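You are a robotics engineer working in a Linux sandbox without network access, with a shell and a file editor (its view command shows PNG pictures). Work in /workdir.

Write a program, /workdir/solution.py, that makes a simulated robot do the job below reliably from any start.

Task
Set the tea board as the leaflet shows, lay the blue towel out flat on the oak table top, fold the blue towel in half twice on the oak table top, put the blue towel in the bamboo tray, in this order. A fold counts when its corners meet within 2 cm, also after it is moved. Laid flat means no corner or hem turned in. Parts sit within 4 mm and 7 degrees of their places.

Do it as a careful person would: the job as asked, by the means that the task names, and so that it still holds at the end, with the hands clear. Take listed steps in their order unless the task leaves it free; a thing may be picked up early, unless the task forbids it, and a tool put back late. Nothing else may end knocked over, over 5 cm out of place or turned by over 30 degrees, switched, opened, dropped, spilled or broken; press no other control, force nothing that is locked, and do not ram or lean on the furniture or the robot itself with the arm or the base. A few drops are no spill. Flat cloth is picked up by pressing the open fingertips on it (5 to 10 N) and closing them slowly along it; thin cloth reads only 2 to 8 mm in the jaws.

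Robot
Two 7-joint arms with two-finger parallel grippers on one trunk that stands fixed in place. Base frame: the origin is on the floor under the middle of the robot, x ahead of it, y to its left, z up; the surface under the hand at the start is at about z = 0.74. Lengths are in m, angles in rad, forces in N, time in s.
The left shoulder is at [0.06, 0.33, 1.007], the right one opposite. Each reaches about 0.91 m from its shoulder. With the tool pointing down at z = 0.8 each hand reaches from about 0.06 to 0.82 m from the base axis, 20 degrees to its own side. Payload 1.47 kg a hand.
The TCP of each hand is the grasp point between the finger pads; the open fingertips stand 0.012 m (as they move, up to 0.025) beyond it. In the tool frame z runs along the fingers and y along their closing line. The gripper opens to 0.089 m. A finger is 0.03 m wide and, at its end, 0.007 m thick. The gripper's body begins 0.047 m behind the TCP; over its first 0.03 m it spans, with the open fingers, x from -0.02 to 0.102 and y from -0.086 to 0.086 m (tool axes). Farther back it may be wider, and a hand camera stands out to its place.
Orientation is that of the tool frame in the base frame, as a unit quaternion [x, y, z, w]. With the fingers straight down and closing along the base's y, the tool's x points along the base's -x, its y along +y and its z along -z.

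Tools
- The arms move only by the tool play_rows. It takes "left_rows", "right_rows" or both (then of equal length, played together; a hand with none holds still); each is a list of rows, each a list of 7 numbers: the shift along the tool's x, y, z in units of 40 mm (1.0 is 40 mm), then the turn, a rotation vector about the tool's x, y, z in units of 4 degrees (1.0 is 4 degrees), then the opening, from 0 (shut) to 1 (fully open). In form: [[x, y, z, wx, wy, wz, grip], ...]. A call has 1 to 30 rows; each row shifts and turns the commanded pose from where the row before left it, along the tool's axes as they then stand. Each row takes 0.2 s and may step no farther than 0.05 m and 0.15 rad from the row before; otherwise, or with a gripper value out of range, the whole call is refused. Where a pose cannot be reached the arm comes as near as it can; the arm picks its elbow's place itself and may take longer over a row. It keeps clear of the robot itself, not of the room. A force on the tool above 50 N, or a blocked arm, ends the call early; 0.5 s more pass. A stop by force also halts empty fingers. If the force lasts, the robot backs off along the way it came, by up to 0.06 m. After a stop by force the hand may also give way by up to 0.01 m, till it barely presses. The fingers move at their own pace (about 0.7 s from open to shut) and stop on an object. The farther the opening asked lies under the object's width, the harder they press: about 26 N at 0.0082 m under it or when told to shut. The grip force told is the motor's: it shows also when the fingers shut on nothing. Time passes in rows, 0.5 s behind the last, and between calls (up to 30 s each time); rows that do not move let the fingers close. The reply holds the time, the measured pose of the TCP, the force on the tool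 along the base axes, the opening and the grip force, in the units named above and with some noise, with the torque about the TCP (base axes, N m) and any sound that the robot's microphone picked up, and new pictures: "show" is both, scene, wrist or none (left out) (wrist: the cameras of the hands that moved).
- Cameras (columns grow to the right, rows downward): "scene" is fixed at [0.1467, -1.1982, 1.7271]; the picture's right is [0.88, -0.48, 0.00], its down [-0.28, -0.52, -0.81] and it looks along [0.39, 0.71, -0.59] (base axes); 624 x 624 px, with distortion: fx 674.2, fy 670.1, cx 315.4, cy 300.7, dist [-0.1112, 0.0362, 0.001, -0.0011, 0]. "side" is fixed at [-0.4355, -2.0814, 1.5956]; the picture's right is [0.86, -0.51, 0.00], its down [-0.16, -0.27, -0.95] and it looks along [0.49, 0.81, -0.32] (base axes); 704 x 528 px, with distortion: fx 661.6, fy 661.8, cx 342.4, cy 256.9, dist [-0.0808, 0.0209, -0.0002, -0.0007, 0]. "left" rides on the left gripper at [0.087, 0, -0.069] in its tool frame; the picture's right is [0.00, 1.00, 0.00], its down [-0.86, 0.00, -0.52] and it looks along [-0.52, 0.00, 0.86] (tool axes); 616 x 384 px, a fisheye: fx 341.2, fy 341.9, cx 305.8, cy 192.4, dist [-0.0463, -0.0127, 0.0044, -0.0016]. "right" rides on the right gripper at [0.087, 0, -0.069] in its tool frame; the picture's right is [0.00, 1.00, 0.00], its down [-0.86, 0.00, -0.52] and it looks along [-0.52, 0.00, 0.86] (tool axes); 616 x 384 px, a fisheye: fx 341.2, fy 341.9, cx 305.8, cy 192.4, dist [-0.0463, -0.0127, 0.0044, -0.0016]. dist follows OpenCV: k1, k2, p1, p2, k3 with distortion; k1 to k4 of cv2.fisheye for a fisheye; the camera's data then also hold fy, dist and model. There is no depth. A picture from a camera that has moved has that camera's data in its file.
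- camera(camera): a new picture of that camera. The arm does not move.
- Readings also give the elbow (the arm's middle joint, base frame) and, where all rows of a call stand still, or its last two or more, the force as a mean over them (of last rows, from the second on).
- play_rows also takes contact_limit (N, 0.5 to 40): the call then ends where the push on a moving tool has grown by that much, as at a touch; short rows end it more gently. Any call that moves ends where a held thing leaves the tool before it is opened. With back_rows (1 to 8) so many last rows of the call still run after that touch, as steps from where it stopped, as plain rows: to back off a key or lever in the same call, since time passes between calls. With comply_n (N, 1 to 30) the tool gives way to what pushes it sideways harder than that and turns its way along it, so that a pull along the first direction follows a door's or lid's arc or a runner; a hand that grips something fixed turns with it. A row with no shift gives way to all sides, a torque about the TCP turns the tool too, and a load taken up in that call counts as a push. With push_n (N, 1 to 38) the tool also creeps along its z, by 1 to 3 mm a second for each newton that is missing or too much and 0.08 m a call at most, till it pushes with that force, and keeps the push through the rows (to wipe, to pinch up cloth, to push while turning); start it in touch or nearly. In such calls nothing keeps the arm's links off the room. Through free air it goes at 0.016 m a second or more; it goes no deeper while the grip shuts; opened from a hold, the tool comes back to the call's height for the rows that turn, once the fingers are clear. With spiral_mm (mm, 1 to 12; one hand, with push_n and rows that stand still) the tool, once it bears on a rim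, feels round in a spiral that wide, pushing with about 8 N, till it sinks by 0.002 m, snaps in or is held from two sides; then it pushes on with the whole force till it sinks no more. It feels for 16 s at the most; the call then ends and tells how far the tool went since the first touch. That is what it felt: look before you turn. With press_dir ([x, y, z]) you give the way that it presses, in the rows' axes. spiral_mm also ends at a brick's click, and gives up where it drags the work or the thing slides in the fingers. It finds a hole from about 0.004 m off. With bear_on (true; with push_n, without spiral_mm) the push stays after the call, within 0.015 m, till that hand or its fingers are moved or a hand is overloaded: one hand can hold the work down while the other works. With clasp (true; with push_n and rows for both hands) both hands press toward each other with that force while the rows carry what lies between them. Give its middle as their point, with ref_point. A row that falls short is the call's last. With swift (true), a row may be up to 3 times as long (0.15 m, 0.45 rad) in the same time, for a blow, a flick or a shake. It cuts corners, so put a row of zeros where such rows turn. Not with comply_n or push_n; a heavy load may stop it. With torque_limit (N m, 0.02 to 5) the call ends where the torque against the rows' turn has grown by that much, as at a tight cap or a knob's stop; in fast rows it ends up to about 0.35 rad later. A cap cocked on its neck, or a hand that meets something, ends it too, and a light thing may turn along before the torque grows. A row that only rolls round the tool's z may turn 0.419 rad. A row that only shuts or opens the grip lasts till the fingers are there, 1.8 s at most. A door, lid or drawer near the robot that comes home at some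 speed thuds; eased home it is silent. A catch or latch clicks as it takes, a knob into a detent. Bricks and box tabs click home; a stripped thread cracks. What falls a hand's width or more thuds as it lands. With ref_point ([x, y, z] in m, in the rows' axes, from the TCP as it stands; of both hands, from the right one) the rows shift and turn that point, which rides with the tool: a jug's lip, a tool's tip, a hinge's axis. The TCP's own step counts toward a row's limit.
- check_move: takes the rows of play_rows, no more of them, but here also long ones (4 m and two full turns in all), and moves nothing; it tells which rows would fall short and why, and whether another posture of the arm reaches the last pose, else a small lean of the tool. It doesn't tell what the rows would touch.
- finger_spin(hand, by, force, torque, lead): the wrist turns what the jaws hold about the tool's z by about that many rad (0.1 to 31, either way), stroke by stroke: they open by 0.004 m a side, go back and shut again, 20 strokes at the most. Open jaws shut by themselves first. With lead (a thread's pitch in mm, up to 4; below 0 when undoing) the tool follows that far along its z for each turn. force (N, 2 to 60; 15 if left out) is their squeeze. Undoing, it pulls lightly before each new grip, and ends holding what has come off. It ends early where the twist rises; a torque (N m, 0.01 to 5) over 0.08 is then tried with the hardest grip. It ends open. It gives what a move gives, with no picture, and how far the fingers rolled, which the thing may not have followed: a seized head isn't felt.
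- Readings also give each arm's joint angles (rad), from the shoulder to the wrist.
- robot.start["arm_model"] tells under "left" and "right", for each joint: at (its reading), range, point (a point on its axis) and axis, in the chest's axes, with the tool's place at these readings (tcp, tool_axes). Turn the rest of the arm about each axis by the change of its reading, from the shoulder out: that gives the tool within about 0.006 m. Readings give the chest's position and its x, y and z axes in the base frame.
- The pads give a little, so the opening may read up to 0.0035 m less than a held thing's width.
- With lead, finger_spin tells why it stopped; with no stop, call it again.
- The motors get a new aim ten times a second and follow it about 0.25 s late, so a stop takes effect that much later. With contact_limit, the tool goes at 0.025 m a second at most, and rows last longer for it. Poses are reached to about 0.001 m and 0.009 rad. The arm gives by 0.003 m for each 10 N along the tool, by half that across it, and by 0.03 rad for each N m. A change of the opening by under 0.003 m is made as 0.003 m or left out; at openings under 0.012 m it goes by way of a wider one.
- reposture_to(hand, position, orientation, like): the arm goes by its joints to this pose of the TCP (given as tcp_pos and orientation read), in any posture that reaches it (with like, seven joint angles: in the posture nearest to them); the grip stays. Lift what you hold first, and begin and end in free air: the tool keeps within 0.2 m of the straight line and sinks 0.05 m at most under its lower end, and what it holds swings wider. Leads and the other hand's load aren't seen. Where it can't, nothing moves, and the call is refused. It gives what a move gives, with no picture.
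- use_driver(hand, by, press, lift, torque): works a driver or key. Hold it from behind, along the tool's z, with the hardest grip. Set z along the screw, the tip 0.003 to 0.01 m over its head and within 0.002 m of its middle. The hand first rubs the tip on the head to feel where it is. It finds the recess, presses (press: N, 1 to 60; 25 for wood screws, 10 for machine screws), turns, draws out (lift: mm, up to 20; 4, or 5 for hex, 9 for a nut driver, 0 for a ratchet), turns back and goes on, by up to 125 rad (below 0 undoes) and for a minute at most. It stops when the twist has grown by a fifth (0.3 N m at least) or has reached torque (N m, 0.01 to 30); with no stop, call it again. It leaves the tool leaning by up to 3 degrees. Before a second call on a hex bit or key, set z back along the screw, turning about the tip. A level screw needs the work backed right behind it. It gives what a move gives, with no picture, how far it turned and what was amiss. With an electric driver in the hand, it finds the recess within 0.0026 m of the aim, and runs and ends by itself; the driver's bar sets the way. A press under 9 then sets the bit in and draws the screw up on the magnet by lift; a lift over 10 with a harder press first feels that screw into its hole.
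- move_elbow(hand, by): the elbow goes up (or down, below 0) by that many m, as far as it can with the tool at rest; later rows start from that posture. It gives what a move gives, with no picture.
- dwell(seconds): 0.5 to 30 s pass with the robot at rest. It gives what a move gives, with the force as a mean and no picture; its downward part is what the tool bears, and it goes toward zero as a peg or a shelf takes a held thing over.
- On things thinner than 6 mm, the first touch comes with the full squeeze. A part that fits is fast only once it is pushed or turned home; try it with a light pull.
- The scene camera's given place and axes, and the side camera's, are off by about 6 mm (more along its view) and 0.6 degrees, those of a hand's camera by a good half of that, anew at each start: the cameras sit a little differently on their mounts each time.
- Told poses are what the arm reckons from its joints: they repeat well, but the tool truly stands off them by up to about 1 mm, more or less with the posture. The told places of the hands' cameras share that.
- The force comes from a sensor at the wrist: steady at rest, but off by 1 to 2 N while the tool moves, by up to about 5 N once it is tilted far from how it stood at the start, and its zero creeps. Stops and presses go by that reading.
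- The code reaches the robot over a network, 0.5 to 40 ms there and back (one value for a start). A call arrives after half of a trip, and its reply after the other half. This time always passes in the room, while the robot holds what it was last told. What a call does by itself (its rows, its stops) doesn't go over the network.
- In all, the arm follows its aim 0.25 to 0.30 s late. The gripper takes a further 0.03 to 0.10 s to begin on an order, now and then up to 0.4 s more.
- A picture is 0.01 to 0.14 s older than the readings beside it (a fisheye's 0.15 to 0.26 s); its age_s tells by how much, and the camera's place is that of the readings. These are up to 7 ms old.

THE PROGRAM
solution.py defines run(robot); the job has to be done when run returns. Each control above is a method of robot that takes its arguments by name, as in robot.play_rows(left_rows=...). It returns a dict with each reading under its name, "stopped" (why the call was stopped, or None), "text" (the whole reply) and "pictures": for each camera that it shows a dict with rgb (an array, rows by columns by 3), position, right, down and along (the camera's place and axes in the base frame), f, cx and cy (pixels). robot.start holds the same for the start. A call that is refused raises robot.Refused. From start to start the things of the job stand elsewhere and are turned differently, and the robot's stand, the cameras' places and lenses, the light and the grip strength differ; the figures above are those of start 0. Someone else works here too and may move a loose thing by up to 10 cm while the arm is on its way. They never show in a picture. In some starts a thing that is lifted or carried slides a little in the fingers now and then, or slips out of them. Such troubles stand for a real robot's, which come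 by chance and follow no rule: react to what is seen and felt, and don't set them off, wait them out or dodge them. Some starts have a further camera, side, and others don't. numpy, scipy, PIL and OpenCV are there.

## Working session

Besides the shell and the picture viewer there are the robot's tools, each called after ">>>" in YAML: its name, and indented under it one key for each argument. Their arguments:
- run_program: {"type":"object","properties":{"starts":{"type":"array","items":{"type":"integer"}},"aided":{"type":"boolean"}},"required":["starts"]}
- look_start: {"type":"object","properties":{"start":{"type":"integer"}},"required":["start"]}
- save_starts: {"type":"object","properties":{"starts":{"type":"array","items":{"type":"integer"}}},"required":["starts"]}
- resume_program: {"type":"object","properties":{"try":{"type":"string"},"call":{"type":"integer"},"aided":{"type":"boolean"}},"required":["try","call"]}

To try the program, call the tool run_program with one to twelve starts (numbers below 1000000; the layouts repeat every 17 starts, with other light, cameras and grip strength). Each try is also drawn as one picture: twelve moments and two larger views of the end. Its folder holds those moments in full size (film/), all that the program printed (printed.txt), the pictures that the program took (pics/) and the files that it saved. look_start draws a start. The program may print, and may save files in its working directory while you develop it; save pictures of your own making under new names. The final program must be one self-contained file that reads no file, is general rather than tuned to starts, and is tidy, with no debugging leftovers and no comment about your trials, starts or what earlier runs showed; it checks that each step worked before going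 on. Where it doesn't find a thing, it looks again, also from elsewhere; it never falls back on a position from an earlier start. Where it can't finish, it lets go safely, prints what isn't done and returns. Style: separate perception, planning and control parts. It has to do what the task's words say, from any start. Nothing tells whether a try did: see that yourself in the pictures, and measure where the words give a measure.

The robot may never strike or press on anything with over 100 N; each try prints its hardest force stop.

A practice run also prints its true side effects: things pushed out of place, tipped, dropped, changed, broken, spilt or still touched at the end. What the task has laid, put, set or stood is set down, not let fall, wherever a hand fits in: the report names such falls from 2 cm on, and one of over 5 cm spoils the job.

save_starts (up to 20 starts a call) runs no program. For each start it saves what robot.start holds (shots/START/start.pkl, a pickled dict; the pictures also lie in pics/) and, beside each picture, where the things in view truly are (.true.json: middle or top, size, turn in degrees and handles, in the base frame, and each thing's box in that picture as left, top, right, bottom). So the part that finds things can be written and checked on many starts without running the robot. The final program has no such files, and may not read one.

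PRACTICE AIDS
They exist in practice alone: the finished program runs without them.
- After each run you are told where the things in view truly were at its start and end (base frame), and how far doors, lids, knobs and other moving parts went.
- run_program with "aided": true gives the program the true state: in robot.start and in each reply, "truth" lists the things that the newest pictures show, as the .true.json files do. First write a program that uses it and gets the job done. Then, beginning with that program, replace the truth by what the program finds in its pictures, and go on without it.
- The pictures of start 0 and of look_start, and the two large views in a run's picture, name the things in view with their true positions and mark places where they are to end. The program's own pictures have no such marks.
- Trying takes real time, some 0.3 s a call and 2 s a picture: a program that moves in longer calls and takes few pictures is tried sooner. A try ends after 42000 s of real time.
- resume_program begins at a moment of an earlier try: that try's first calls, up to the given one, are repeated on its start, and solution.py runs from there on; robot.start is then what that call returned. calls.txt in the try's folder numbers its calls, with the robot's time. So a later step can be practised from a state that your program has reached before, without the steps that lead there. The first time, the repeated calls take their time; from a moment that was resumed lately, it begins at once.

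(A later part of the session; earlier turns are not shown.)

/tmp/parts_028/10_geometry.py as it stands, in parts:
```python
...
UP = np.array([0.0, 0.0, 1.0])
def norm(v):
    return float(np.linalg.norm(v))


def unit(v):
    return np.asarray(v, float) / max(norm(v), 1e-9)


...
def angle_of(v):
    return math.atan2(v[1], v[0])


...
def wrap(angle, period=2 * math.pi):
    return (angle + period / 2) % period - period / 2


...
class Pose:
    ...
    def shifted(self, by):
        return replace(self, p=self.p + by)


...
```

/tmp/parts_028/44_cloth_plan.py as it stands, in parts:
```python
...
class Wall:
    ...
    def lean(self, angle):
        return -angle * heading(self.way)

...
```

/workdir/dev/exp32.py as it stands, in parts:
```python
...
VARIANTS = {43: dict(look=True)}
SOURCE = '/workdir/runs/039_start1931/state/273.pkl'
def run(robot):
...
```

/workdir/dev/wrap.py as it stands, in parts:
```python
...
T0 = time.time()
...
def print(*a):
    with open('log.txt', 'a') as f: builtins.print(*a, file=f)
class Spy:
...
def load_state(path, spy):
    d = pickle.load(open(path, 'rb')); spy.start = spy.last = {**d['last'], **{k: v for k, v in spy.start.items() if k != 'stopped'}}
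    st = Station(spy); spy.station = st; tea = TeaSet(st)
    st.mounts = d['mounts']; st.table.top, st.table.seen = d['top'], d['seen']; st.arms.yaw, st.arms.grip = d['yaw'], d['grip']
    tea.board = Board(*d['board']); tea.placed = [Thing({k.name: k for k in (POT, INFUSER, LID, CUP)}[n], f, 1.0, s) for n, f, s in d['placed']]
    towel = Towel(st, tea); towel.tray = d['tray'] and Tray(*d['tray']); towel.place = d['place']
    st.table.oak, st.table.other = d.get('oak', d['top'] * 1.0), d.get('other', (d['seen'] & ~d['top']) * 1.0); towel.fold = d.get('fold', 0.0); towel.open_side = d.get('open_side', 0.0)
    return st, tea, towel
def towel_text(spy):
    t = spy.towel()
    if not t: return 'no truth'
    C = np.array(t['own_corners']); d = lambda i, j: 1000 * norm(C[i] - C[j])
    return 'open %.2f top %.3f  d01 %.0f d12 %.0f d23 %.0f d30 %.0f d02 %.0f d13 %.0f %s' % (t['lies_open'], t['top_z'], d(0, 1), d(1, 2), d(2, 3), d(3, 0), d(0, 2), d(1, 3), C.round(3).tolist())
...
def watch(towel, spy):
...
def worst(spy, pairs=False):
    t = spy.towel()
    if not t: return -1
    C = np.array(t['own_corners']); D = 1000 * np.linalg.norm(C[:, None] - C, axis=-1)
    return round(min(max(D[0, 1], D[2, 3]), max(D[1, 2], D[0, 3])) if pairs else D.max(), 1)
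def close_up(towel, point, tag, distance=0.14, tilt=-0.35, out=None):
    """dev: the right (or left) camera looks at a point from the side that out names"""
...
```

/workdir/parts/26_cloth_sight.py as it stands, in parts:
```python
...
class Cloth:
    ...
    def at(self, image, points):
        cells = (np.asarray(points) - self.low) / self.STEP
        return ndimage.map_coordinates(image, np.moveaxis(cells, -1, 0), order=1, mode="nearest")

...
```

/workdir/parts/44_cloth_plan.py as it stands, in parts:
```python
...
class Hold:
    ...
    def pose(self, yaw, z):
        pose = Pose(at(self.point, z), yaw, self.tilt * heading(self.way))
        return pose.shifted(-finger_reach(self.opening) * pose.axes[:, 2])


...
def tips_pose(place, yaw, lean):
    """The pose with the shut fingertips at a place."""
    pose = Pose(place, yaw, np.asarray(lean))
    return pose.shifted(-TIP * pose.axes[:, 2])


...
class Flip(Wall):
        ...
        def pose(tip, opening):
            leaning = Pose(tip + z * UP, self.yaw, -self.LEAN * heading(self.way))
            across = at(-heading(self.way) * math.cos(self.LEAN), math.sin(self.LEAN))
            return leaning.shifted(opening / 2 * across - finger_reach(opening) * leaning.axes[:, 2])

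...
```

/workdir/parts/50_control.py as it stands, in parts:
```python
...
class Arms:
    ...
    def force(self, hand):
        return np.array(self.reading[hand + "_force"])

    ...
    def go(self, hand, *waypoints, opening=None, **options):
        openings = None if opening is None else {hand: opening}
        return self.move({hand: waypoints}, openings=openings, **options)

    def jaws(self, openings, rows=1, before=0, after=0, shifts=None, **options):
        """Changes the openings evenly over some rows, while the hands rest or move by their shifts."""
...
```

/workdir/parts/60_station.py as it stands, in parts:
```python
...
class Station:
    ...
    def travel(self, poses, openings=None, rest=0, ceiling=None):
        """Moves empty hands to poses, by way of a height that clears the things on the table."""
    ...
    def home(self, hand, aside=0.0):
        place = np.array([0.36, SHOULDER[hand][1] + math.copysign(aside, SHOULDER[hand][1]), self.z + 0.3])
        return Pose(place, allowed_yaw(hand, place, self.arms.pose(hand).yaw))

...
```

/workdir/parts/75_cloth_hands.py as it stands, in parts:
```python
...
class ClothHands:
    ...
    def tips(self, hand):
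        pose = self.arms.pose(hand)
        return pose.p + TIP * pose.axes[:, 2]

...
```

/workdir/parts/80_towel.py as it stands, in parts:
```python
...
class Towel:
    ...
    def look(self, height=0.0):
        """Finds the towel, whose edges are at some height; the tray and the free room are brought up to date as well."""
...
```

```bash
cd /workdir; cat dev/wrap.py dev/exp28.py; cat dev/mock.py; cat build.sh
```

```text
import os, time, json, pickle, glob as _glob, traceback, builtins
T0 = time.time()
START = int(os.getcwd().split('start')[-1].split('_')[0]) if 'start' in os.getcwd() else -1
np.set_printoptions(suppress=True, precision=4, linewidth=200)
def print(*a):
    with open('log.txt', 'a') as f: builtins.print(*a, file=f)
class Spy:
    def __init__(s, robot):
        s.r = robot; s.start = robot.start; s.Refused = robot.Refused; s.n = 0; s.last = robot.start; s.truth = robot.start.get('truth'); s.station = None; s.cloth = False
    def __getattr__(s, name):
        def call(**kw):
            s.n += 1
            try: r = getattr(s.r, name)(**kw)
            except s.Refused as e:
                print('REFUSED', s.n, name, e); raise
            if r.get('truth'): s.truth = r['truth']
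            who = [f.name for f in traceback.extract_stack()[:-1] if f.name not in ('call', 'play', 'move', 'go', '<module>', 'run', '<listcomp>')][-3:]
            if name == 'camera' and kw['camera'] in ('scene', 'side'):
                pass
            elif name == 'camera':
                f = sorted(_glob.glob('pics/*.png'))[-1]
                h = kw['camera']
                json.dump({'opening': s.last.get(h + '_opening'), 'tcp': s.last.get(h + '_tcp_pos'), 'quat': s.last.get(h + '_orientation'), 'truth': r.get('truth'), 'who': who, 'call': s.n,
                           'mount': list(s.station.mounts[h]) if s.station and h in s.station.mounts else None, 'z': s.station.z if s.station else 0.74}, open(f[:-4] + '.meta', 'w'))
                with open('trace.txt', 'a') as o: o.write('%d camera %s %s\n' % (s.n, f, '/'.join(who)))
            elif 'time' in r:
                s.last = r
                line = '%d t=%.1f real=%.0f %s %s' % (s.n, r['time'], time.time() - T0, '/'.join(who), (r['stopped'] or '')[:110])
                for h in ('left', 'right'):
                    if h + '_rows' in kw or kw.get('hand') == h:
                        line += ' | %s %s F%s op%.4f M%s ff%.0f q %s' % (h[0], r[h + '_tcp_pos'], r[h + '_force'], r[h + '_opening'], r[h + '_moment'], r[h + '_finger_force'], ' '.join('%.1f' % q for q in r[h + '_joint angles']))
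                extra = [l for l in r['text'].split('\n') if not l.startswith(('left_', 'right_', 'chest', 'time', 'left joints', 'right joints', 'stopped'))]
                if extra and name != 'move_elbow': line += ' !! ' + ' '.join(extra)[:200]
                t = s.towel()
                if t and s.cloth: line += '\n        towel %s open %.2f top %.3f' % (t['own_corners'], t['lies_open'], t['top_z'])
                with open('trace.txt', 'a') as o: o.write(line + '\n')
            return r
        return call
    def towel(s):
        for t in s.truth or []:
            if 'towel' in t['name']: return t
def tea_errors(truth):
    get = lambda n: [t for t in truth if t['name'] == n]
    if not get('tea board'): return 'no board'
    b = get('tea board')[0]; B = Board(at(b['centre'][:2], 0.74), math.radians(b['yaw'])); out = []
    for n in ('clay teapot', 'tea infuser', 'teapot lid'):
        for t in get(n): out.append('%s %.1f z%.3f t%s' % (n[-3:], 1000 * norm(np.array(t['centre'][:2]) - B.point(POT_SEAT)[:2]), t['foot_top_z'][0], t['tilt']) + (' yaw%d' % np.degrees(wrap(math.radians(t['yaw'] - b['yaw']))) if 'clay' in n else ''))
    for t in get('tea cup'): out.append('cup %.1f z%.3f t%s' % (1000 * min(norm(np.array(t['centre'][:2]) - B.point(s)[:2]) for s in CUP_SEATS), t['foot_top_z'][0], t['tilt']))
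    return ' | '.join(out)
def save_state(towel, spy):
    st, tea = towel.station, towel.tea
    os.makedirs('state', exist_ok=True)
    pickle.dump({'mounts': st.mounts, 'top': st.table.top, 'seen': st.table.seen, 'oak': st.table.oak, 'other': st.table.other, 'fold': towel.fold, 'open_side': towel.open_side, 'yaw': dict(st.arms.yaw), 'grip': dict(st.arms.grip), 'board': (tea.board.middle, tea.board.yaw),
                 'placed': [(t.kind.name, t.foot, t.spout) for t in tea.placed], 'tray': towel.tray and (towel.tray.middle, towel.tray.yaw), 'place': towel.place,
                 'last': {k: v for k, v in spy.last.items() if k not in ('pictures', 'truth')}}, open('state/%d.pkl' % spy.n, 'wb'))
def load_state(path, spy):
    d = pickle.load(open(path, 'rb')); spy.start = spy.last = {**d['last'], **{k: v for k, v in spy.start.items() if k != 'stopped'}}
    st = Station(spy); spy.station = st; tea = TeaSet(st)
    st.mounts = d['mounts']; st.table.top, st.table.seen = d['top'], d['seen']; st.arms.yaw, st.arms.grip = d['yaw'], d['grip']
    tea.board = Board(*d['board']); tea.placed = [Thing({k.name: k for k in (POT, INFUSER, LID, CUP)}[n], f, 1.0, s) for n, f, s in d['placed']]
    towel = Towel(st, tea); towel.tray = d['tray'] and Tray(*d['tray']); towel.place = d['place']
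    st.table.oak, st.table.other = d.get('oak', d['top'] * 1.0), d.get('other', (d['seen'] & ~d['top']) * 1.0); towel.fold = d.get('fold', 0.0); towel.open_side = d.get('open_side', 0.0)
    return st, tea, towel
def towel_text(spy):
    t = spy.towel()
    if not t: return 'no truth'
    C = np.array(t['own_corners']); d = lambda i, j: 1000 * norm(C[i] - C[j])
    return 'open %.2f top %.3f  d01 %.0f d12 %.0f d23 %.0f d30 %.0f d02 %.0f d13 %.0f %s' % (t['lies_open'], t['top_z'], d(0, 1), d(1, 2), d(2, 3), d(3, 0), d(0, 2), d(1, 3), C.round(3).tolist())
def snap(st, hand, tag):
    st.view(hand); print('   SNAP', tag, sorted(_glob.glob('pics/*.png'))[-1], st.arms.opening(hand), towel_text(st.robot))
def watch(towel, spy):
    look, take, H = towel.look, towel.take, towel.hands
    def looked(*a):
        look(*a); c = towel.cloth; save_state(towel, spy); F = c.frame
        print('LOOK call %d t %.0f real %.0f area %.2f whole %d open %d flat %d %s |' % (spy.n, spy.last['time'], time.time() - T0, c.area / SIDE ** 2, c.whole, c.is_open(), c.is_flat(),
              'sides %s gaps %s rag %.0f' % (np.round(F.sides * 1000).astype(int), np.round(F.gaps * 1000).astype(int), F.ragged * 1000) if F else ''), towel_text(spy))
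    def taken(grasp):
        text = {h: (k.point.round(3).tolist(), round(math.degrees(k.way)), round(float(grasp.yaws[h]), 2)) for h, k in grasp.holds.items()}
        ok = take(grasp)
        print('  TAKE', ok, 'turn %.2f merit %.3f' % (grasp.turn, grasp.merit), text)
        return ok
    def logged(obj, name, text):
        f = getattr(obj, name)
        def g(*a, **kw):
            r = f(*a, **kw); print('   ', name, r, text(*a)); return r
        setattr(obj, name, g)
    towel.look, towel.take = looked, taken
    ops = lambda *a: '%s call %d' % ({h: towel.arms.opening(h) for h in H.hands}, spy.n)
    logged(H, 'smooth', lambda g: '%s %s' % ({h: (k.point.round(3).tolist(), round(math.degrees(k.way))) for h, k in g.holds.items()}, towel_text(spy)))
    logged(H, 'hang', lambda lay, *a: 'lay %s way %d merit %.3f lean %.2f %s' % (lay.middle.round(3), math.degrees(lay.way), lay.merit, getattr(lay, 'first_lean', 0), towel_text(spy)))
    logged(H, 'lay_down', lambda *a: towel_text(spy))
    logged(H, 'draw', lambda *a: towel_text(spy))
    logged(H, 'smooth_hem', lambda g: '%s %s' % ({h: (k.point.round(3).tolist(), round(math.degrees(k.way))) for h, k in g.holds.items()}, towel_text(spy)))
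    for name in ('pinch', 'scoop'): logged(H, name, ops)
    logged(towel, 'still_there', lambda *a: '')
    logged(towel, 'come_to_scoop', lambda h, f: str(f))
    logged(H, 'turn_over', lambda *a: towel_text(spy))
def worst(spy, pairs=False):
    t = spy.towel()
    if not t: return -1
    C = np.array(t['own_corners']); D = 1000 * np.linalg.norm(C[:, None] - C, axis=-1)
    return round(min(max(D[0, 1], D[2, 3]), max(D[1, 2], D[0, 3])) if pairs else D.max(), 1)
def close_up(towel, point, tag, distance=0.14, tilt=-0.35, out=None):
    """dev: the right (or left) camera looks at a point from the side that out names"""
    st = towel.station; best = None
    for hand in SHOULDER:
        for turn in (0, 0.4, -0.4, 0.8, -0.8):
            for k in (-1, 0, 1):
                yaw = wrap(out + math.pi + turn) + 2 * math.pi * k
                pose = looking_at(at(point, towel.z + 0.005), distance, yaw, tilt)
                if allowed_yaw(hand, pose.p, yaw) == yaw and 0.3 < arm_stretch(hand, pose) < 0.62 and hand_room(pose, MAX_OPENING, towel.around.clutter) > 0.008:
                    cost = abs(turn) + 0.3 * (hand == 'left') + 0.02 * abs(yaw - st.arms.pose(hand).yaw)
                    if best is None or cost < best[0]: best = (cost, hand, pose)
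    if best is None: return print('   no close-up', tag)
    _, hand, pose = best
    st.travel({hand: pose, OTHER[hand]: st.home(OTHER[hand], 0.22)}, {hand: MAX_OPENING}, rest=2, ceiling=0.15); snap(st, hand, tag)
BUDGET = 5400
VARIANTS = [(0.048, 0.0), (0.036, 0.0), (0.058, 0.012)]
def run(robot):
    spy = Spy(robot); st = Station(spy); spy.station = st
    tea = TeaSet(st); mock = 'mock' in os.getcwd()
    try:
        if mock: MOCK_TEA(tea)
        else: tea.run()
        print('RESULT', tea_errors(spy.truth), 'real', time.time() - T0)
        spy.cloth = True
        towel = Towel(st, tea); watch(towel, spy); H = towel.hands; S = {'n': 0}
        look, lay_anew = towel.look, towel.lay_anew
        def limited(*a):
            if time.time() - T0 > BUDGET + 900 * (towel.stage in ('1', '2', '3')): raise Unfinished('time')
            return look(*a)
        towel.look = limited
        def anew(*a):
            S['n'] += 1; print('LAY', S['n'], 'v'); return lay_anew(*a)
        towel.lay_anew = anew
        H.seen = lambda tag: print('    ' + tag, {h: towel.arms.opening(h) for h in H.hands}, towel_text(spy))
        def after(name, tag):
            f = getattr(H, name)
            def g(*a, **kw):
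                r = f(*a, **kw)
                if towel.stage in ('1', '2', '3'): [snap(st, h, towel.stage + tag) for h in H.hands]
                return r
            setattr(H, name, g)
        towel.stage = ''
        for name in ('pinch', 'hang', 'lay_down', 'scoop', 'turn_over', 'draw'): after(name, name)
        def step(name, stage, tag, size):
            f = getattr(towel, name)
            def g():
                if stage == '1':
                    S['k'] = S.get('k', START) + 1; Flip.INSET, Flip.SWAY = VARIANTS[S['k'] % 3]
                    print('SPREAD call', spy.n, towel_text(spy)); print('VARIANT', S['k'] % 3)
                    m = towel.cloth.middle
                    st.look_from('right', looking_at(at(m, st.z), 0.42, angle_of(m - SHOULDER['right'][:2]) - math.pi, -0.1), ceiling=0.15); print('   SNAP 0oblique', sorted(_glob.glob('pics/*.png'))[-1])
                towel.stage = stage; ok = f(); towel.stage = ''
                print(tag, ok, worst(spy, stage == '1'), 'call', spy.n, 'misfit %.1f' % (1000 * towel.cloth.misfit(size, SIDE / 2)), towel_text(spy))
                t = spy.towel()
                if stage != '1' and t and towel.cloth.area < 0.4 * SIDE ** 2:
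                    C = np.median(np.array(t['own_corners'])[:, :2], 0); out = angle_of(C - towel.cloth.middle)
                    close_up(towel, C, stage + 'corner', 0.13, -0.45, out)
                    close_up(towel, C, stage + 'cornerA', 0.13, -0.5, out + 0.6)
                    close_up(towel, C, stage + 'cornerB', 0.13, -0.5, out - 0.6)
                    close_up(towel, C, stage + 'cornertop', 0.16, 0.5, out)
                    st.travel({'left': st.home('left', 0.22)})
                    st.look_from('right', looking_at(at(towel.cloth.middle, st.z), 0.26, angle_of(towel.cloth.middle - SHOULDER['right'][:2]) - math.pi, 0.7)); print('   SNAP', stage + 'near', sorted(_glob.glob('pics/*.png'))[-1])
                if stage == '1' and t and ok:
                    C = np.array(t['own_corners'])[:, :2]; C = C[np.argsort(-np.linalg.norm(C - towel.tray.middle, axis=1))[:2]].mean(0)
                    e = towel.cloth.frame.corners; i = np.argmin(np.linalg.norm(e - C, axis=1))
                    close_up(towel, C, '1corner', 0.13, -0.5, angle_of(unit(e[i] - e[i - 1]) + unit(e[i] - e[(i + 1) % 4])))
                return ok or (stage == '2' and 0 < worst(spy) < 30)
            setattr(towel, name, g)
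        step('fold_once', '1', 'FOLD1', SIDE); step('fold_again', '2', 'FOLD2', SIDE / 2); step('stow', '3', 'STOWED', SIDE / 2)
        while True:
            towel.run(); print('DONE real', time.time() - T0)
            if mock or time.time() - T0 > BUDGET - 1200: break
            towel.loosen()
    except Exception as e:
        print(traceback.format_exc() if not isinstance(e, Unfinished) else ''); print('FAILED', repr(e))
    print('real', time.time() - T0)
"""Kinematic stand-in for the robot with a drawn table; catches Python errors. usage: mock.py START [state]"""
import sys, os, pickle, json, shutil, numpy as np, cv2
from scipy.spatial.transform import Rotation
S = int(sys.argv[1]); d = f'/tmp/mock_start{S}'; shutil.rmtree(d, ignore_errors=True); os.makedirs(d + '/pics'); os.chdir(d)
G = {}; exec(compile(open('/workdir/solution.py').read(), 'solution.py', 'exec'), G)
sys.path.insert(0, '/workdir/dev')
import glob
truth = []
for f in glob.glob(f'/workdir/shots/{S}/pics/*.true.json'):
    for t in json.load(open(f))['things']:
        if not any(o['name'] == t['name'] and o.get('centre') == t.get('centre') for o in truth): truth.append(t)
tw = [t for t in truth if t['name'] == 'blue towel'][0]; cx, cy, _ = [t for t in truth if t['name'] == 'oak table top'][0]['top']
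SHAPES = [[(0, .18), (-.1, -.05), (0, -.18), (.03, 0)], [(0, .18), (-.1, -.05), (0, -.18), (.1, -.05)], [(-.146, .146), (-.146, -.146), (.146, -.146), (.146, .146)]]
LAYS = []
_lay = G['ClothHands'].lay_down
def lay_down(self, lay, speed):
    assert len(LAYS) < 8
    LAYS.append(lay); return _lay(self, lay, speed)
G['ClothHands'].lay_down = lay_down
class R:
    class Refused(Exception): pass
    def __init__(s):
        s.start = pickle.load(open(f'/workdir/shots/{S}/start.pkl', 'rb')); s.start['truth'] = truth; s.r = dict(s.start); s.n = 0; s.stage = -1; s.shut = False; s.next()
        s.r['stopped'] = None; s.r['text'] = ''
    def next(s):
        s.stage += 1 + (s.stage == 4); m = np.array([cx - .15, cy + .09])
        sq = np.array(SHAPES[2])
        if os.environ.get("STAGE") and s.stage == 0: s.stage = int(os.environ["STAGE"])
        if s.stage == 0: s.poly = m + np.array([(0, .12), (-.08, 0.04), (-.06, -.03), (0, -.08), (.06, -.03), (.08, .04)]); C = [m, m, m, s.poly[0]]
        elif s.stage == 1: s.poly = m + np.array([(0.0, .18), (-.1, -.08), (0, -.18), (.1, -.08)]) @ np.array([[.8, -.6], [.6, .8]]); C = [m, s.poly[2], m, s.poly[0]]
        elif s.stage == 2: s.poly = m + sq * [0.7, 1]; C = [s.poly[0], s.poly[1], m, m]
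        elif s.stage == 3: s.poly = (LAYS[-1].middle + G['turned'](sq, LAYS[-1].way)) if LAYS else m + sq; C = s.poly
        elif s.stage == 4: s.poly = LAYS[-1].middle + G['turned'](sq * [.5, 1], LAYS[-1].way); C = s.poly[[0, 1, 1, 0]]
        elif s.stage == 6: s.poly = LAYS[-1].middle + G['turned'](sq * .5 + [0, -.074], LAYS[-1].way); C = s.poly[[1] * 4]
        else: s.poly = np.array([cx - .185, cy + .35]) + sq * .5; C = s.poly[[1] * 4]
        tw['own_corners'] = [[*p, 0.741] for p in np.array(C).tolist()]; tw['lies_open'] = 1.0 if s.stage == 3 else 0.5
    def play_rows(s, left_rows=None, right_rows=None, **k):
        s.r = dict(s.r)
        assert not (left_rows and right_rows) or len(left_rows) == len(right_rows)
        was = s.shut
        for h, rows in (('left', left_rows), ('right', right_rows)):
            if not rows: continue
            assert 1 <= len(rows) <= 30
            p = np.array(s.r[h + '_tcp_pos']); M = Rotation.from_quat(s.r[h + '_orientation'])
            for r in rows:
                assert np.linalg.norm(r[:3]) * .04 <= .0501 and np.radians(np.linalg.norm(r[3:6]) * 4) <= .1501 and 0 <= r[6] <= 1, r
                p = p + M.apply(np.array(r[:3]) * .04); M = M * Rotation.from_rotvec(np.radians(np.array(r[3:6]) * 4))
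                assert p[2] > 0.75, p
            s.r[h + '_tcp_pos'] = np.round(p, 4).tolist(); s.r[h + '_orientation'] = M.as_quat().tolist(); s.r[h + '_opening'] = max(0.005, rows[-1][6] * .089); s.r[h + '_elbow'] = (G['SHOULDER'][h] + [0, 0, .3]).tolist()
            s.shut = rows[-1][6] == 0 and (s.shut or ('push_n' in k and rows[0][6] > 0) or (s.stage >= 4 and rows[0][6] > 0.3))
            st = G['arm_stretch'](h, G['Pose'].from_axes(p, M.as_matrix(), 0))
            if st > 0.64: print('STRETCH', h, p, st)
        if was and not s.shut and (LAYS or s.stage != 3): s.next()
        s.r['time'] += 0.5 + 0.2 * len(left_rows or right_rows)
        return s.r
    def reposture_to(s, hand, position, orientation, like=None):
        s.r = dict(s.r); s.r[hand + '_tcp_pos'] = position; s.r[hand + '_orientation'] = orientation; return s.r
    def move_elbow(s, **k): return s.r
    def dwell(s, **k): return s.r
    def check_move(s, **k): return {'text': 'every row is in reach'}
    def camera(s, camera):
        pic = dict(s.start['pictures'][camera]); pic['rgb'] = np.full((384, 616, 3), (180, 140, 90), np.uint8)
        v = G['View'](pic, G['Pose'].from_axes(s.r[camera + '_tcp_pos'], Rotation.from_quat(s.r[camera + '_orientation']).as_matrix(), 0), 0.089, np.zeros(6))
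        pts = np.vstack([np.linspace(a, b, 20) for a, b in zip(s.poly, np.roll(s.poly, -1, 0))])
        cv2.fillPoly(pic['rgb'], [np.round(v.project(G['at'](pts, .742))).astype(np.int32)], (50, 75, 130))
        s.n += 1; cv2.imwrite('pics/%03d_%s.png' % (s.n, camera), pic['rgb'][..., ::-1])
        return {'pictures': {camera: pic}, 'truth': truth}
def mock_tea(tea):
    b = [t for t in truth if t['name'] == 'tea board'][0]
    tea.board = B = G['Board'](G['at'](b['centre'][:2], 0.74), np.radians(b['yaw']))
    tea.placed = [G['Thing'](G['POT'], B.point(G['POT_SEAT']), 1, B.yaw + np.pi / 2)] + [G['Thing'](G['CUP'], B.point(c)) for c in G['CUP_SEATS']]
    M = G['MAP_GRID']; tea.station.table.top = (abs(M[..., 0] - cx) < .32) & (abs(M[..., 1] - cy) < .505)
    T = tea.station.table; T.add = lambda *a: None; T.top &= ~((M[..., 0] > cx + .12) & (M[..., 1] < cy)); T.seen[:] = True; T.oak, T.other = T.top * 1.0, ~T.top * 1.0
G['MOCK_TEA'] = mock_tea
G['find_tray'] = lambda *a: G['Tray'](np.array([cx - .185, cy + .35]), 0.0, 1.0)
G['fit_tray'] = lambda *a: G['Tray'](np.array([cx - .185, cy + .35]), 0.0, 1.0)
G['run'](R()); print(''.join(l[:170].split('open 0.')[0].split('open 1.')[0].rstrip() + '\n' for l in open('log.txt') if len(sys.argv) < 3 or l.startswith(('Trace', '  File', 'FOLD', 'STOW')) or 'Error' in l or (' hang' in l and 'lay' in l)))
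#!/bin/bash
# usage: build.sh dev/expN.py
cd /workdir && cat parts/*.py dev/wrap.py "$@" > solution.py && python3 -c "import ast;ast.parse(open('solution.py').read())" && wc -l solution.py
```

```bash
cd /workdir; cat dev/tags.py; cat dev/lib.py; cat dev/corners.py; cat dev/shifts.py; grep -c "SNAP 2corner " runs/0{28,32,33,38,39}_*/log.txt | awk -F: '{split($1,a,"/"); split(a[2],b,"_"); s[b[1]]+=$2} END {for (k in s) print k, s[k]}'; diff <(sed -n '/^class Flip/,/^def plan_fold_lay/p' old/parts_038/44_cloth_plan.py) <(sed -n '/^class Flip/,/^def plan_fold_lay/p' parts/44_cloth_plan.py)
```

```text
"""tags.py RUN tags starts.. : one row per start"""
import sys, os, cv2, numpy as np
sys.path.insert(0, '/workdir/dev'); from mont import mont
tags = sys.argv[2].split(','); ims = []
for s in sys.argv[3:]:
    r = '/workdir/runs/%s_start%s' % (sys.argv[1], s)
    for l in open(r + '/log.txt'):
        w = l.split()
        if l.startswith('   SNAP') and w[1] in tags:
            im = (255 * (cv2.imread(r + '/' + w[2]) / 255.) ** 0.75).astype(np.uint8); cv2.putText(im, s + ' ' + w[1], (3, 20), 0, .7, (0, 255, 255), 2); ims.append(im)
            if os.environ.get('V') and l.rstrip().endswith(']]'):
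                C = np.array(eval(l[l.rindex('[['):])) * 1000 - [0, 0, 740]; print(s, '%-10s %5s top %s' % (w[1], w[3], w[7]), ' '.join('(%d %d %d)' % tuple(np.round(c)) for c in C))
mont(ims, '/tmp/a.png', int(os.environ.get('COLS', 4)), int(os.environ.get('W', 462)), int(os.environ.get('H', 288)))
import glob, json, pickle, sys
for f in sorted(glob.glob('/workdir/parts/*.py')): exec(compile(open(f).read(), f, 'exec'))
def pic_of(path):
    d = json.load(open(path + '.json')); d['rgb'] = cv2.imread(path + '.png')[..., ::-1].copy(); return d
def truth_of(s):
    out = {}
    for f in glob.glob(f'/workdir/shots/{s}/pics/*.true.json'):
        for t in json.load(open(f))['things']:
            l = out.setdefault(t['name'], [])
            if not any(o.get('centre') == t.get('centre') for o in l): l.append(t)
    return out
sys.path.insert(0, '/workdir/dev')
from mont import mont
NAMES = {'clay teapot': POT, 'tea infuser': INFUSER, 'teapot lid': LID, 'tea cup': CUP}
def load(path, mount=None):
    if path.endswith('.png'): path = path[:-4]
    m = json.load(open(path + '.meta'))
    pic = pic_of(path)
    if m.get('tcp'): pose = Pose.from_axes(m['tcp'], Rotation.from_quat(m['quat']).as_matrix(), 0)
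    else:
        R = Rotation.from_matrix(np.array([pic[k] for k in ('right', 'down', 'along')]).T @ CAMERA_AXES).as_matrix()
        pose = Pose.from_axes(np.array(pic['position']) - R @ CAMERA_IN_TOOL, R, 0)
    v = View(pic, pose, m['opening'], np.array(m['mount'] if mount is None else mount)); v.meta = m; v.path = path
    return v
def metas(run):
    for f in sorted(glob.glob(f'/workdir/runs/{run}/pics/*.meta')):
        yield f[:-5], json.load(open(f))
def crop(v, point, radius, marks=(), size=300, text=''):
    px = v.project(point); r = radius / norm(v.place - point) * 345; k = size / 2 / r
    x0, y0 = px[0] - r, px[1] - r
    im = cv2.warpAffine(v.rgb[..., ::-1].astype(np.uint8), np.array([[k, 0, -x0 * k], [0, k, -y0 * k]]), (size, size), flags=cv2.INTER_CUBIC)
    for pts, c in marks:
        for p in v.project(np.atleast_2d(pts)): cv2.circle(im, (int((p[0] - x0) * k + .5), int((p[1] - y0) * k + .5)), 1, c, -1)
    cv2.putText(im, text, (3, 13), 0, 0.42, (0, 255, 255), 1)
    return im
def true_things(m, name):
    return [t for t in m['truth'] if t['name'] == name]
def true_foot(t): return np.array(t['centre'][:2] + [t['foot_top_z'][0]])
def world_of(run, call):
    d = pickle.load(open(f'/workdir/runs/{run}/state/{call}.pkl', 'rb'))
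    tm = TableMap(); tm.top, tm.seen, tm.oak, tm.other = d['top'], d['seen'], d['oak'], d['other']
    board = Board(*d['board']); K = {k.name: k for k in (POT, INFUSER, LID, CUP)}
    things = [Thing(K[n], f, 1.0, s) for n, f, s in d['placed']]; tray = Tray(*d['tray'])
    clutter = np.vstack([body_points(t) for t in things] + [board_points(board), tm.backdrop(.74)])
    f = [f for f, m in metas(run) if m['call'] == call][0]
    return Surroundings(tm, board, tray, clutter, .74, []), tray, board, Cloth(load(f), .74, d['place']), d
"""corners.py TAG RUN.. : crops round the true open corner"""
import sys; sys.path.insert(0, '/workdir/dev')
from lib import *
import os
tags = sys.argv[1].split(','); ims = []; R = float(os.environ.get('R', .05)); S = int(os.environ.get('S', 370))
for run in sys.argv[2:]:
  for r in sorted(glob.glob('/workdir/runs/%s_start*' % run), key=lambda r: int(r.split('start')[1])):
    for l in open(r + '/log.txt'):
        w = l.split()
        if l.startswith('   SNAP') and w[1] in tags:
            v = load(r + '/' + w[2]); t = [t for t in v.meta['truth'] if 'towel' in t['name']]
            if not t: continue
            C = np.array(t[0]['own_corners']); D = 1000 * np.linalg.norm(C[:, None] - C, axis=-1).max()
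            if D > 60: continue
            im = crop(v, np.median(C, 0), R, [], S, '%s %s %.0f' % (r.split('start')[1], w[1], D))
            im = (255 * (im / 255.) ** 0.7).astype(np.uint8)
            px = v.project(np.median(C, 0)); rr = R / norm(v.place - np.median(C, 0)) * 345; k = S / 2 / rr
            for i, p in enumerate(v.project(C)): cv2.circle(im, (int((p[0] - px[0] + rr) * k), int((p[1] - px[1] + rr) * k)), 3, [(0, 0, 255), (0, 255, 0), (0, 255, 255), (255, 0, 255)][i], 1)
            ims.append(im)
mont(ims, '/tmp/a.png', int(os.environ.get('COLS', 5)), S, S)
"""shifts.py RUN.. : corners after fold 2 and after the stow, relative to the lowest corner, bottom to top"""
import sys, glob, numpy as np
def C(l): return np.array(eval(l[l.rindex('[['):])) * 1000 - [0, 0, 740]
for run in sys.argv[1:]:
    for r in sorted(glob.glob('/workdir/runs/%s_start*' % run)):
        a = f1 = None
        for l in open(r + '/log.txt'):
            if l.startswith('FOLD1') and '[[' in l: f1 = C(l)
            if l.startswith('FOLD2') and '[[' in l: a = C(l)
            if l.startswith('STOWED') and '[[' in l and a is not None:
                b = C(l)
                if f1 is not None:
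                    far = np.argsort(f1[:, 1]); B = sorted(far[:2], key=lambda i: f1[i, 2]); A = sorted(far[2:], key=lambda i: -f1[i, 2]); o = B + A
                else: o = np.argsort(a[:, 2])
                f = lambda c: ' '.join('c%d(%3d %3d %2d)' % (i, *(c[i, :2] - c[o[0], :2]), c[i, 2]) for i in o)
                D = lambda c: np.linalg.norm(c[:, None] - c, axis=-1).max()
                print(r[-14:].split('/')[-1], 'table %4.1f' % D(a), f(a), '| tray %4.1f' % D(b), f(b - [0, 0, 5]))
032 11
033 10
028 8
038 8
039 11
4a5
>     sway: tuple = (0.0, 0.0)
9c10,11
<     OVERSHOOT = 0.009                   # the upper half falls short by some of this when it is let go, and when it is moved
---
>     INSET, SWAY = 0.048, 0.0            # of the hand from the open edge
>     OVERSHOOT = 0.011                   # the upper half falls short by some of this when it is let go, and when it is moved
18,19c20,21
<         tips = self.places((self.over + 0.042, 0.07), (self.over + 0.029, 0.022), (self.over + 0.027, 0.013),
<                            (0.022, 0.013), (0.012, 0.02), (0.005, 0.029))
---
>         tips = self.places((self.over + 0.042, 0.07), (self.over + 0.029, 0.022), (self.over + 0.027, 0.0105),
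>                            (0.021, 0.0105), (0.012, 0.019), (0.005, 0.029))
25c27
<         stops = ((0.234, 0.065), (0.197, 0.1), (0.145, 0.115), (0.088, 0.105), (0.036, 0.07), (0.007, 0.035), (0.0, 0.016))
---
>         stops = ((0.234, 0.065), (0.197, 0.1), (0.145, 0.115), (0.088, 0.105), (0.036, 0.07), (0.007, 0.04), (0.0, 0.025))
27c29,30
<         return self.places(*[(end + short, height) for short, height in stops]), [lean * heading(self.way) for lean in leans]
---
>         places = self.places(*[(end + short, height) for short, height in stops])
>         return places + at(np.outer((0, 0, 0, 0.5, 1, 1, 0), self.sway), 0.0), [lean * heading(self.way) for lean in leans]
```

```bash
cd /workdir; python3 dev/shifts.py 028 032 033 038 039; R=0.045 S=300 COLS=6 python3 dev/corners.py 2corner 032 033 038 039
```

```text
028_start408 table 18.7 c0(  0   0  2) c1(  2   1  4) c2( -9  16  2) c3(  1   4  1) | tray 12.4 c0(  0   0  3) c1(  2   2  5) c2( -7  10  2) c3(  1   2  1)
028_start444 table  9.9 c1(  0   0 10) c2( -4   1 11) c3( -3   8  5) c0(  2   1  8) | tray  7.3 c1(  0   0 10) c2( -3   1 11) c3( -2   5  5) c0(  3   0  7)
028_start444 table 46.3 c1(  0   0  4) c0(-15  17  1) c3( 14  44  1) c2(  3   2  3) | tray 28.1 c1(  0   0  4) c0(-20  16  1) c3(  0  14  1) c2(  3   0  3)
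028_start500 table 57.3 c2(  0   0 21) c1(  1   5 18) c0(  1 -25  1) c3( 25  27  1) | tray 35.6 c2(  0   0 20) c1(  2   2 18) c0(  8 -30 10) c3( -4   3  4)
028_start519 table 37.8 c2(  0   0  2) c3(-16  15  6) c1( 11   0  1) c0(-19  23  1) | tray 35.2 c2(  0   0  3) c3(-15  17  6) c1( 10   0  1) c0(-19  20  1)
028_start538 table 33.3 c1(  0   0  4) c2( -7   3  3) c3(  5   7  1) c0( 11 -25  1) | tray 35.2 c1(  0   0  4) c2( -6   2  4) c3(  7   1  1) c0( 14 -27  3)
028_start556 table 16.7 c0(  0   0  1) c1(  1   0  7) c2(-10  11  1) c3( -3   2  1) | tray 14.1 c0(  0   0  2) c1(  2   2  9) c2( -8   8  1) c3( -2   1  1)
032_start1327 table 16.0 c2(  0   0  8) c1(  8  -2  9) c3(  1  10  1) c0(  8   1  7) | tray 11.7 c2(  0   0  8) c1(  5  -1  9) c3(  0   6  1) c0(  5   0  7)
032_start1388 table 33.1 c1(  0   0 10) c2(-25   9  7) c3(-16  29 10) c0(-21   4  1) | tray 27.1 c1(  0   0 21) c2(-24   9 18) c3(-16  21 15) c0(-18   1 15)
032_start1481 table 41.3 c2(  0   0 13) c1( 12   3 19) c3(-17  27  2) c0(-11   8  1) | tray 40.3 c2(  0   0 15) c1(  8   2 16) c3(-19  29  3) c0(-13  11  1)
033_start1548 table 15.3 c1(  0   0  9) c2(  0   4 10) c3(  1  13  1) c0(  0   3  5) | tray 12.1 c1(  0   0 10) c2(  1   3 10) c3( -1   9  2) c0(  0   1  7)
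033_start1571 table 26.0 c3(  0   0  3) c0(  1   1 20) c1(-12  13  1) c2( -2  -1  1) | tray 21.4 c3(  0   0  3) c0( -2   3 20) c1( -9  10  1) c2( -2  -1  1)
033_start1574 table 25.6 c2(  0   0  4) c1(  8  -3  3) c3( 18  18  1) c0(  7  -3  1) | tray 21.9 c2(  0   0  3) c1(  8  -5  4) c3( 21   6  1) c0(  8  -7  1)
033_start1587 table 39.2 c1(  0   0 14) c2(  8   4 11) c3(-25  24  4) c0(-11   2  1) | tray 26.6 c1(  0   0 12) c2(  3   3 11) c3(-18  16  1) c0( -8   1  1)
033_start1592 table 32.0 c1(  0   0 13) c2(-13   5  8) c3( 11  25  1) c0(  5  -3  2) | tray 19.8 c1(  0   0 13) c2(-14   6  7) c3(  0   2  1) c0(  4  -2  5)
038_start1615 table 14.5 c2(  0   0  2) c1(  0   6  3) c0(  5   2 13) c3(  7   4 14) | tray 18.1 c2(  0   0  2) c1( -2   7  4) c0(  0  10  9) c3(  3  16 10)
038_start1633 table 22.3 c1(  0   0  1) c2( -6  -4  1) c3( 13 -14  7) c0(  4 -10 16) | tray 20.0 c1(  0   0  1) c2( -6   1  1) c3( -3   3 11) c0( -8  13 14)
038_start1669 table 29.1 c1(  0   0  1) c2( -1   0  3) c3( 20   3  4) c0(  0  14 22) | tray 32.6 c1(  0   0  1) c2( -1   1  2) c3(  8  13  8) c0( -5  26 20)
038_start1688 table  9.5 c1(  0   0  3) c2( -6   2  8) c3(  2  -3  7) c0(  2  -3  9) | tray  8.6 c1(  0   0  4) c2( -5   2  8) c3( -3  -2  9) c0( -4  -3 11)
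038_start1781 table 34.3 c3(  0   0  1) c2(  6   6  3) c1( 28   8 11) c0( -5  -1  9) | tray 33.2 c3(  0   0  1) c2(  7   1  4) c1( 25  16 14) c0( -5   2 11)
038_start1799 table 19.1 c0(  0   0  1) c1( -3  11 11) c2(  5   1 18) c3( -2   6 19) | tray 29.3 c0(  0   0  1) c1( -3  26 11) c2( -1  19 15) c3( -3  25 16)
039_start1836 table 22.7 c2(  0   0  2) c1(  4   3  1) c3(  5  -5 17) c0(  0  -7 21) | tray 26.6 c2(  0   0  4) c1(  3   3  2) c3( 10   5 22) c0(-11  20 17)
039_start1855 table 10.2 c1(  0   0  1) c2( -3  -3  2) c3( -4  -6  7) c0( -5  -4  9) | tray 25.6 c1(  0   0  4) c2(-11  12  1) c3(-18  12  6) c0(-21  14  8)
039_start1893 table 33.6 c2(  0   0  1) c1( -6   2  6) c0( -6 -14  4) c3( 15   6 21) | tray 35.9 c2(  0   0  1) c1( -5   1  4) c0( -6 -14  5) c3( 15  11 20)
039_start1931 table 14.5 c1(  0   0  1) c2(  0  -4  2) c3(  5  -8 12) c0(  1  -5 12) | tray 24.2 c1(  0   0  1) c2( -1  -2  2) c3( -6  14 14) c0( -9  18 13)
039_start1950 table 14.4 c0(  0   0  1) c1( -5   1  3) c2( -5  -9 11) c3( -3   1 15) | tray 23.7 c0(  0   0  1) c1( -5   0  3) c2( -7  -4 12) c3( -9  16 16)
039_start1950 table 21.3 c3(  0   0  1) c0( -6   6 14) c2(  3   1 15) c1( 11  -3 19) | tray 24.4 c3(  0   0  1) c0( -5   5 15) c2(  0  23  9) c1( 12  10 18)
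039_start1969 table 13.6 c1(  0   0  1) c2( -4  -2  2) c3(  5  -4 12) c0(  1   4 11) | tray 38.5 c1(  0   0 13) c2( -4  -1 17) c3(  6  15 17) c0(-10  36  8)
039_start2009 table 35.0 c2(  0   0  1) c1(-32   1  6) c0(-30 -17  7) c3(-10  -5 25) | tray 31.1 c2(  0   0  1) c1(-30   1  9) c0(-24  -9 14) c3( -9  11 26)
```

View /tmp/a.png

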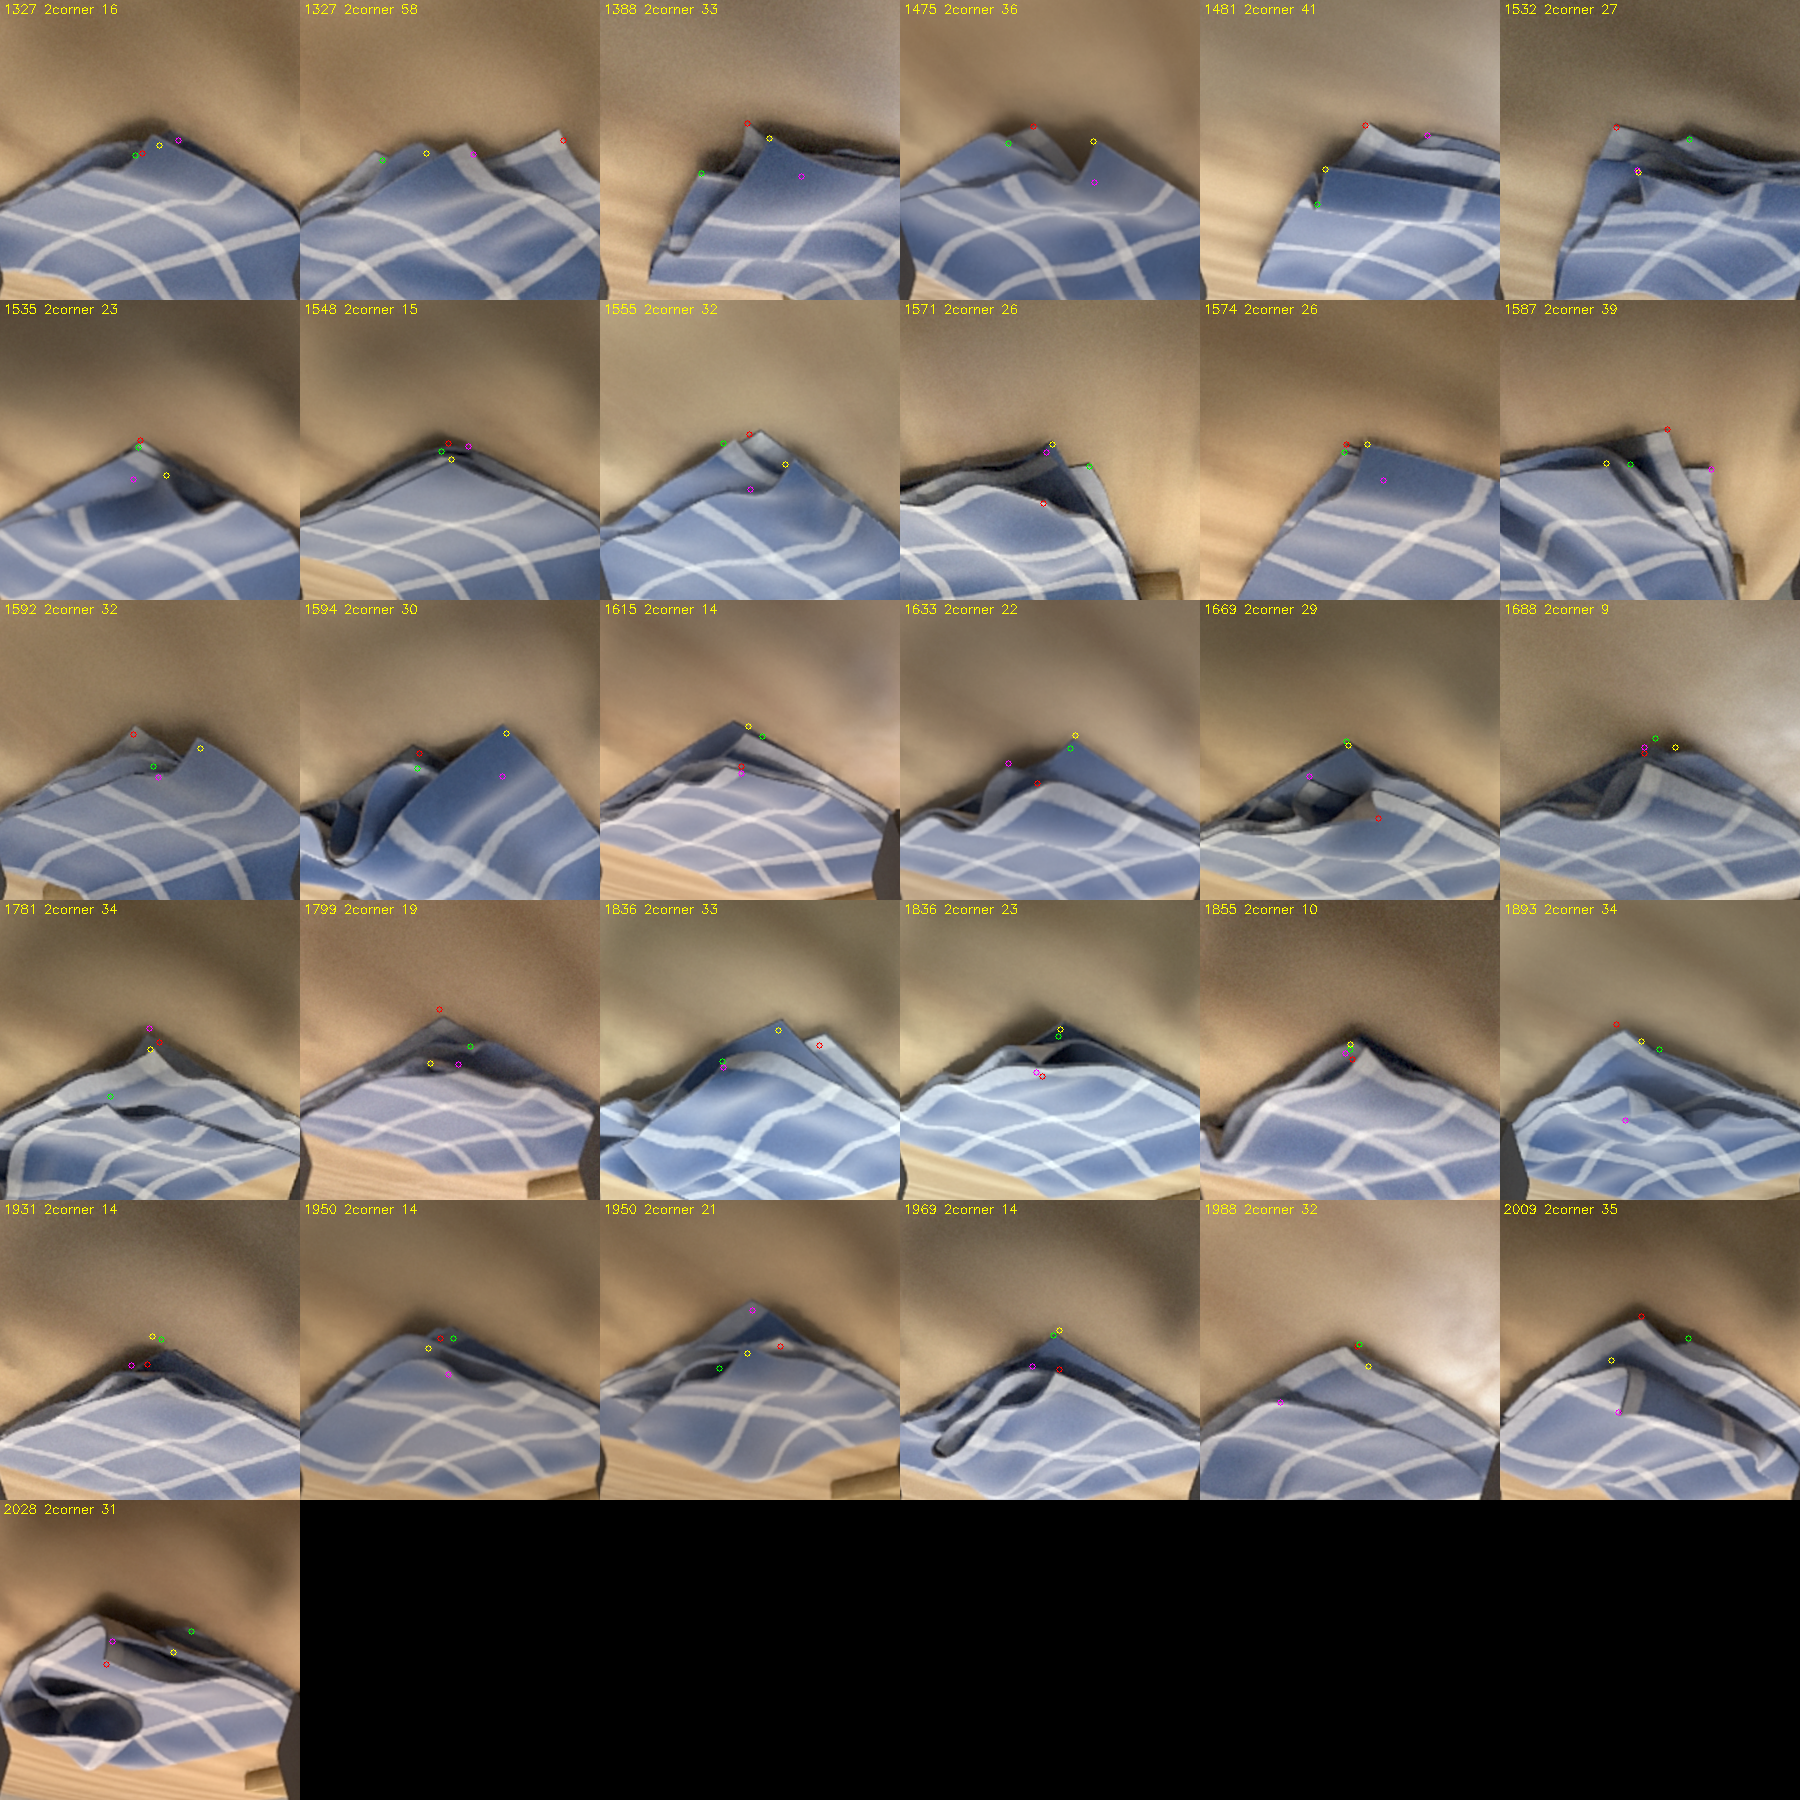

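```bash
cd /workdir; cat > dev/exp33.py <<'EOF'
def corners(spy): return np.array(spy.towel()['own_corners'])
def probe(towel, spy, hand, point, yaw, tag, base=0.0, forces=(5,)):
    A, z = towel.arms, towel.z
    over = tips_pose(at(point, z + base + 0.03), yaw, (0.0, 0.0))
    A.go(hand, over, over.shifted(-0.02 * UP), speed=0.06, opening=0.0)
    for f in forces:
        A.jaws({hand: 0.0}, rows=10, push_n=f)
        print('PROBE', tag, 'f', f, 'tips %.2f' % (1000 * (towel.hands.tips(hand)[2] - z)), A.force(hand), A.reading[hand + '_moment'], 'lean', A.pose(hand).lean.round(4), towel_text(spy)[-110:])
    A.go(hand, over, speed=0.06, rest=1); print('   after', worst(spy), towel_text(spy)[-110:])
def trial(towel, spy):
    st, H, A, z = towel.station, towel.hands, towel.arms, towel.z
    towel.look(0.003); cloth = towel.cloth; hand = 'left'
    C = corners(spy)[:, :2].mean(0); e = cloth.frame.corners; i = np.argmin(np.linalg.norm(e - C, axis=1)); c = e[i]
    d = unit(unit(e[i - 1] - c) + unit(e[(i + 1) % 4] - c)); print('corner', c, d, corners(spy))
    yaw = math.pi + wrap(angle_of(d) + math.pi / 2 - math.pi, math.pi)
    st.travel({hand: tips_pose(at(c, z + 0.06), yaw, (0.0, 0.0)), 'right': st.home('right', 0.22)}, {hand: 0.0}, rest=2, ceiling=0.15); H.hands = [hand]
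    probe(towel, spy, hand, c - 0.02 * d, yaw, 'table', forces=(5, 10))
    probe(towel, spy, hand, c + 0.05 * d, yaw, 's50', forces=(5, 10))
    probe(towel, spy, hand, c + 0.024 * d, yaw, 's24', forces=(5, 10))
    probe(towel, spy, hand, c + 0.009 * d, yaw, 's9', forces=(5, 10))
    probe(towel, spy, hand, c + 0.002 * d, yaw, 's2', forces=(5,))
    close_up(towel, c, '2corner', 0.13, -0.45, angle_of(-d))
SOURCE = '/workdir/runs/039_start1931/state/273.pkl'
def run(robot):
    spy = Spy(robot)
    st, tea, towel = load_state(SOURCE, spy)
    spy.cloth = True; watch(towel, spy)
    try:
        trial(towel, spy)
    except Exception as e:
        print(traceback.format_exc()); builtins.print('FAILED', repr(e))
    print('real', time.time() - T0)
EOF
./build.sh dev/exp33.py
```

```text
2543 solution.py
```

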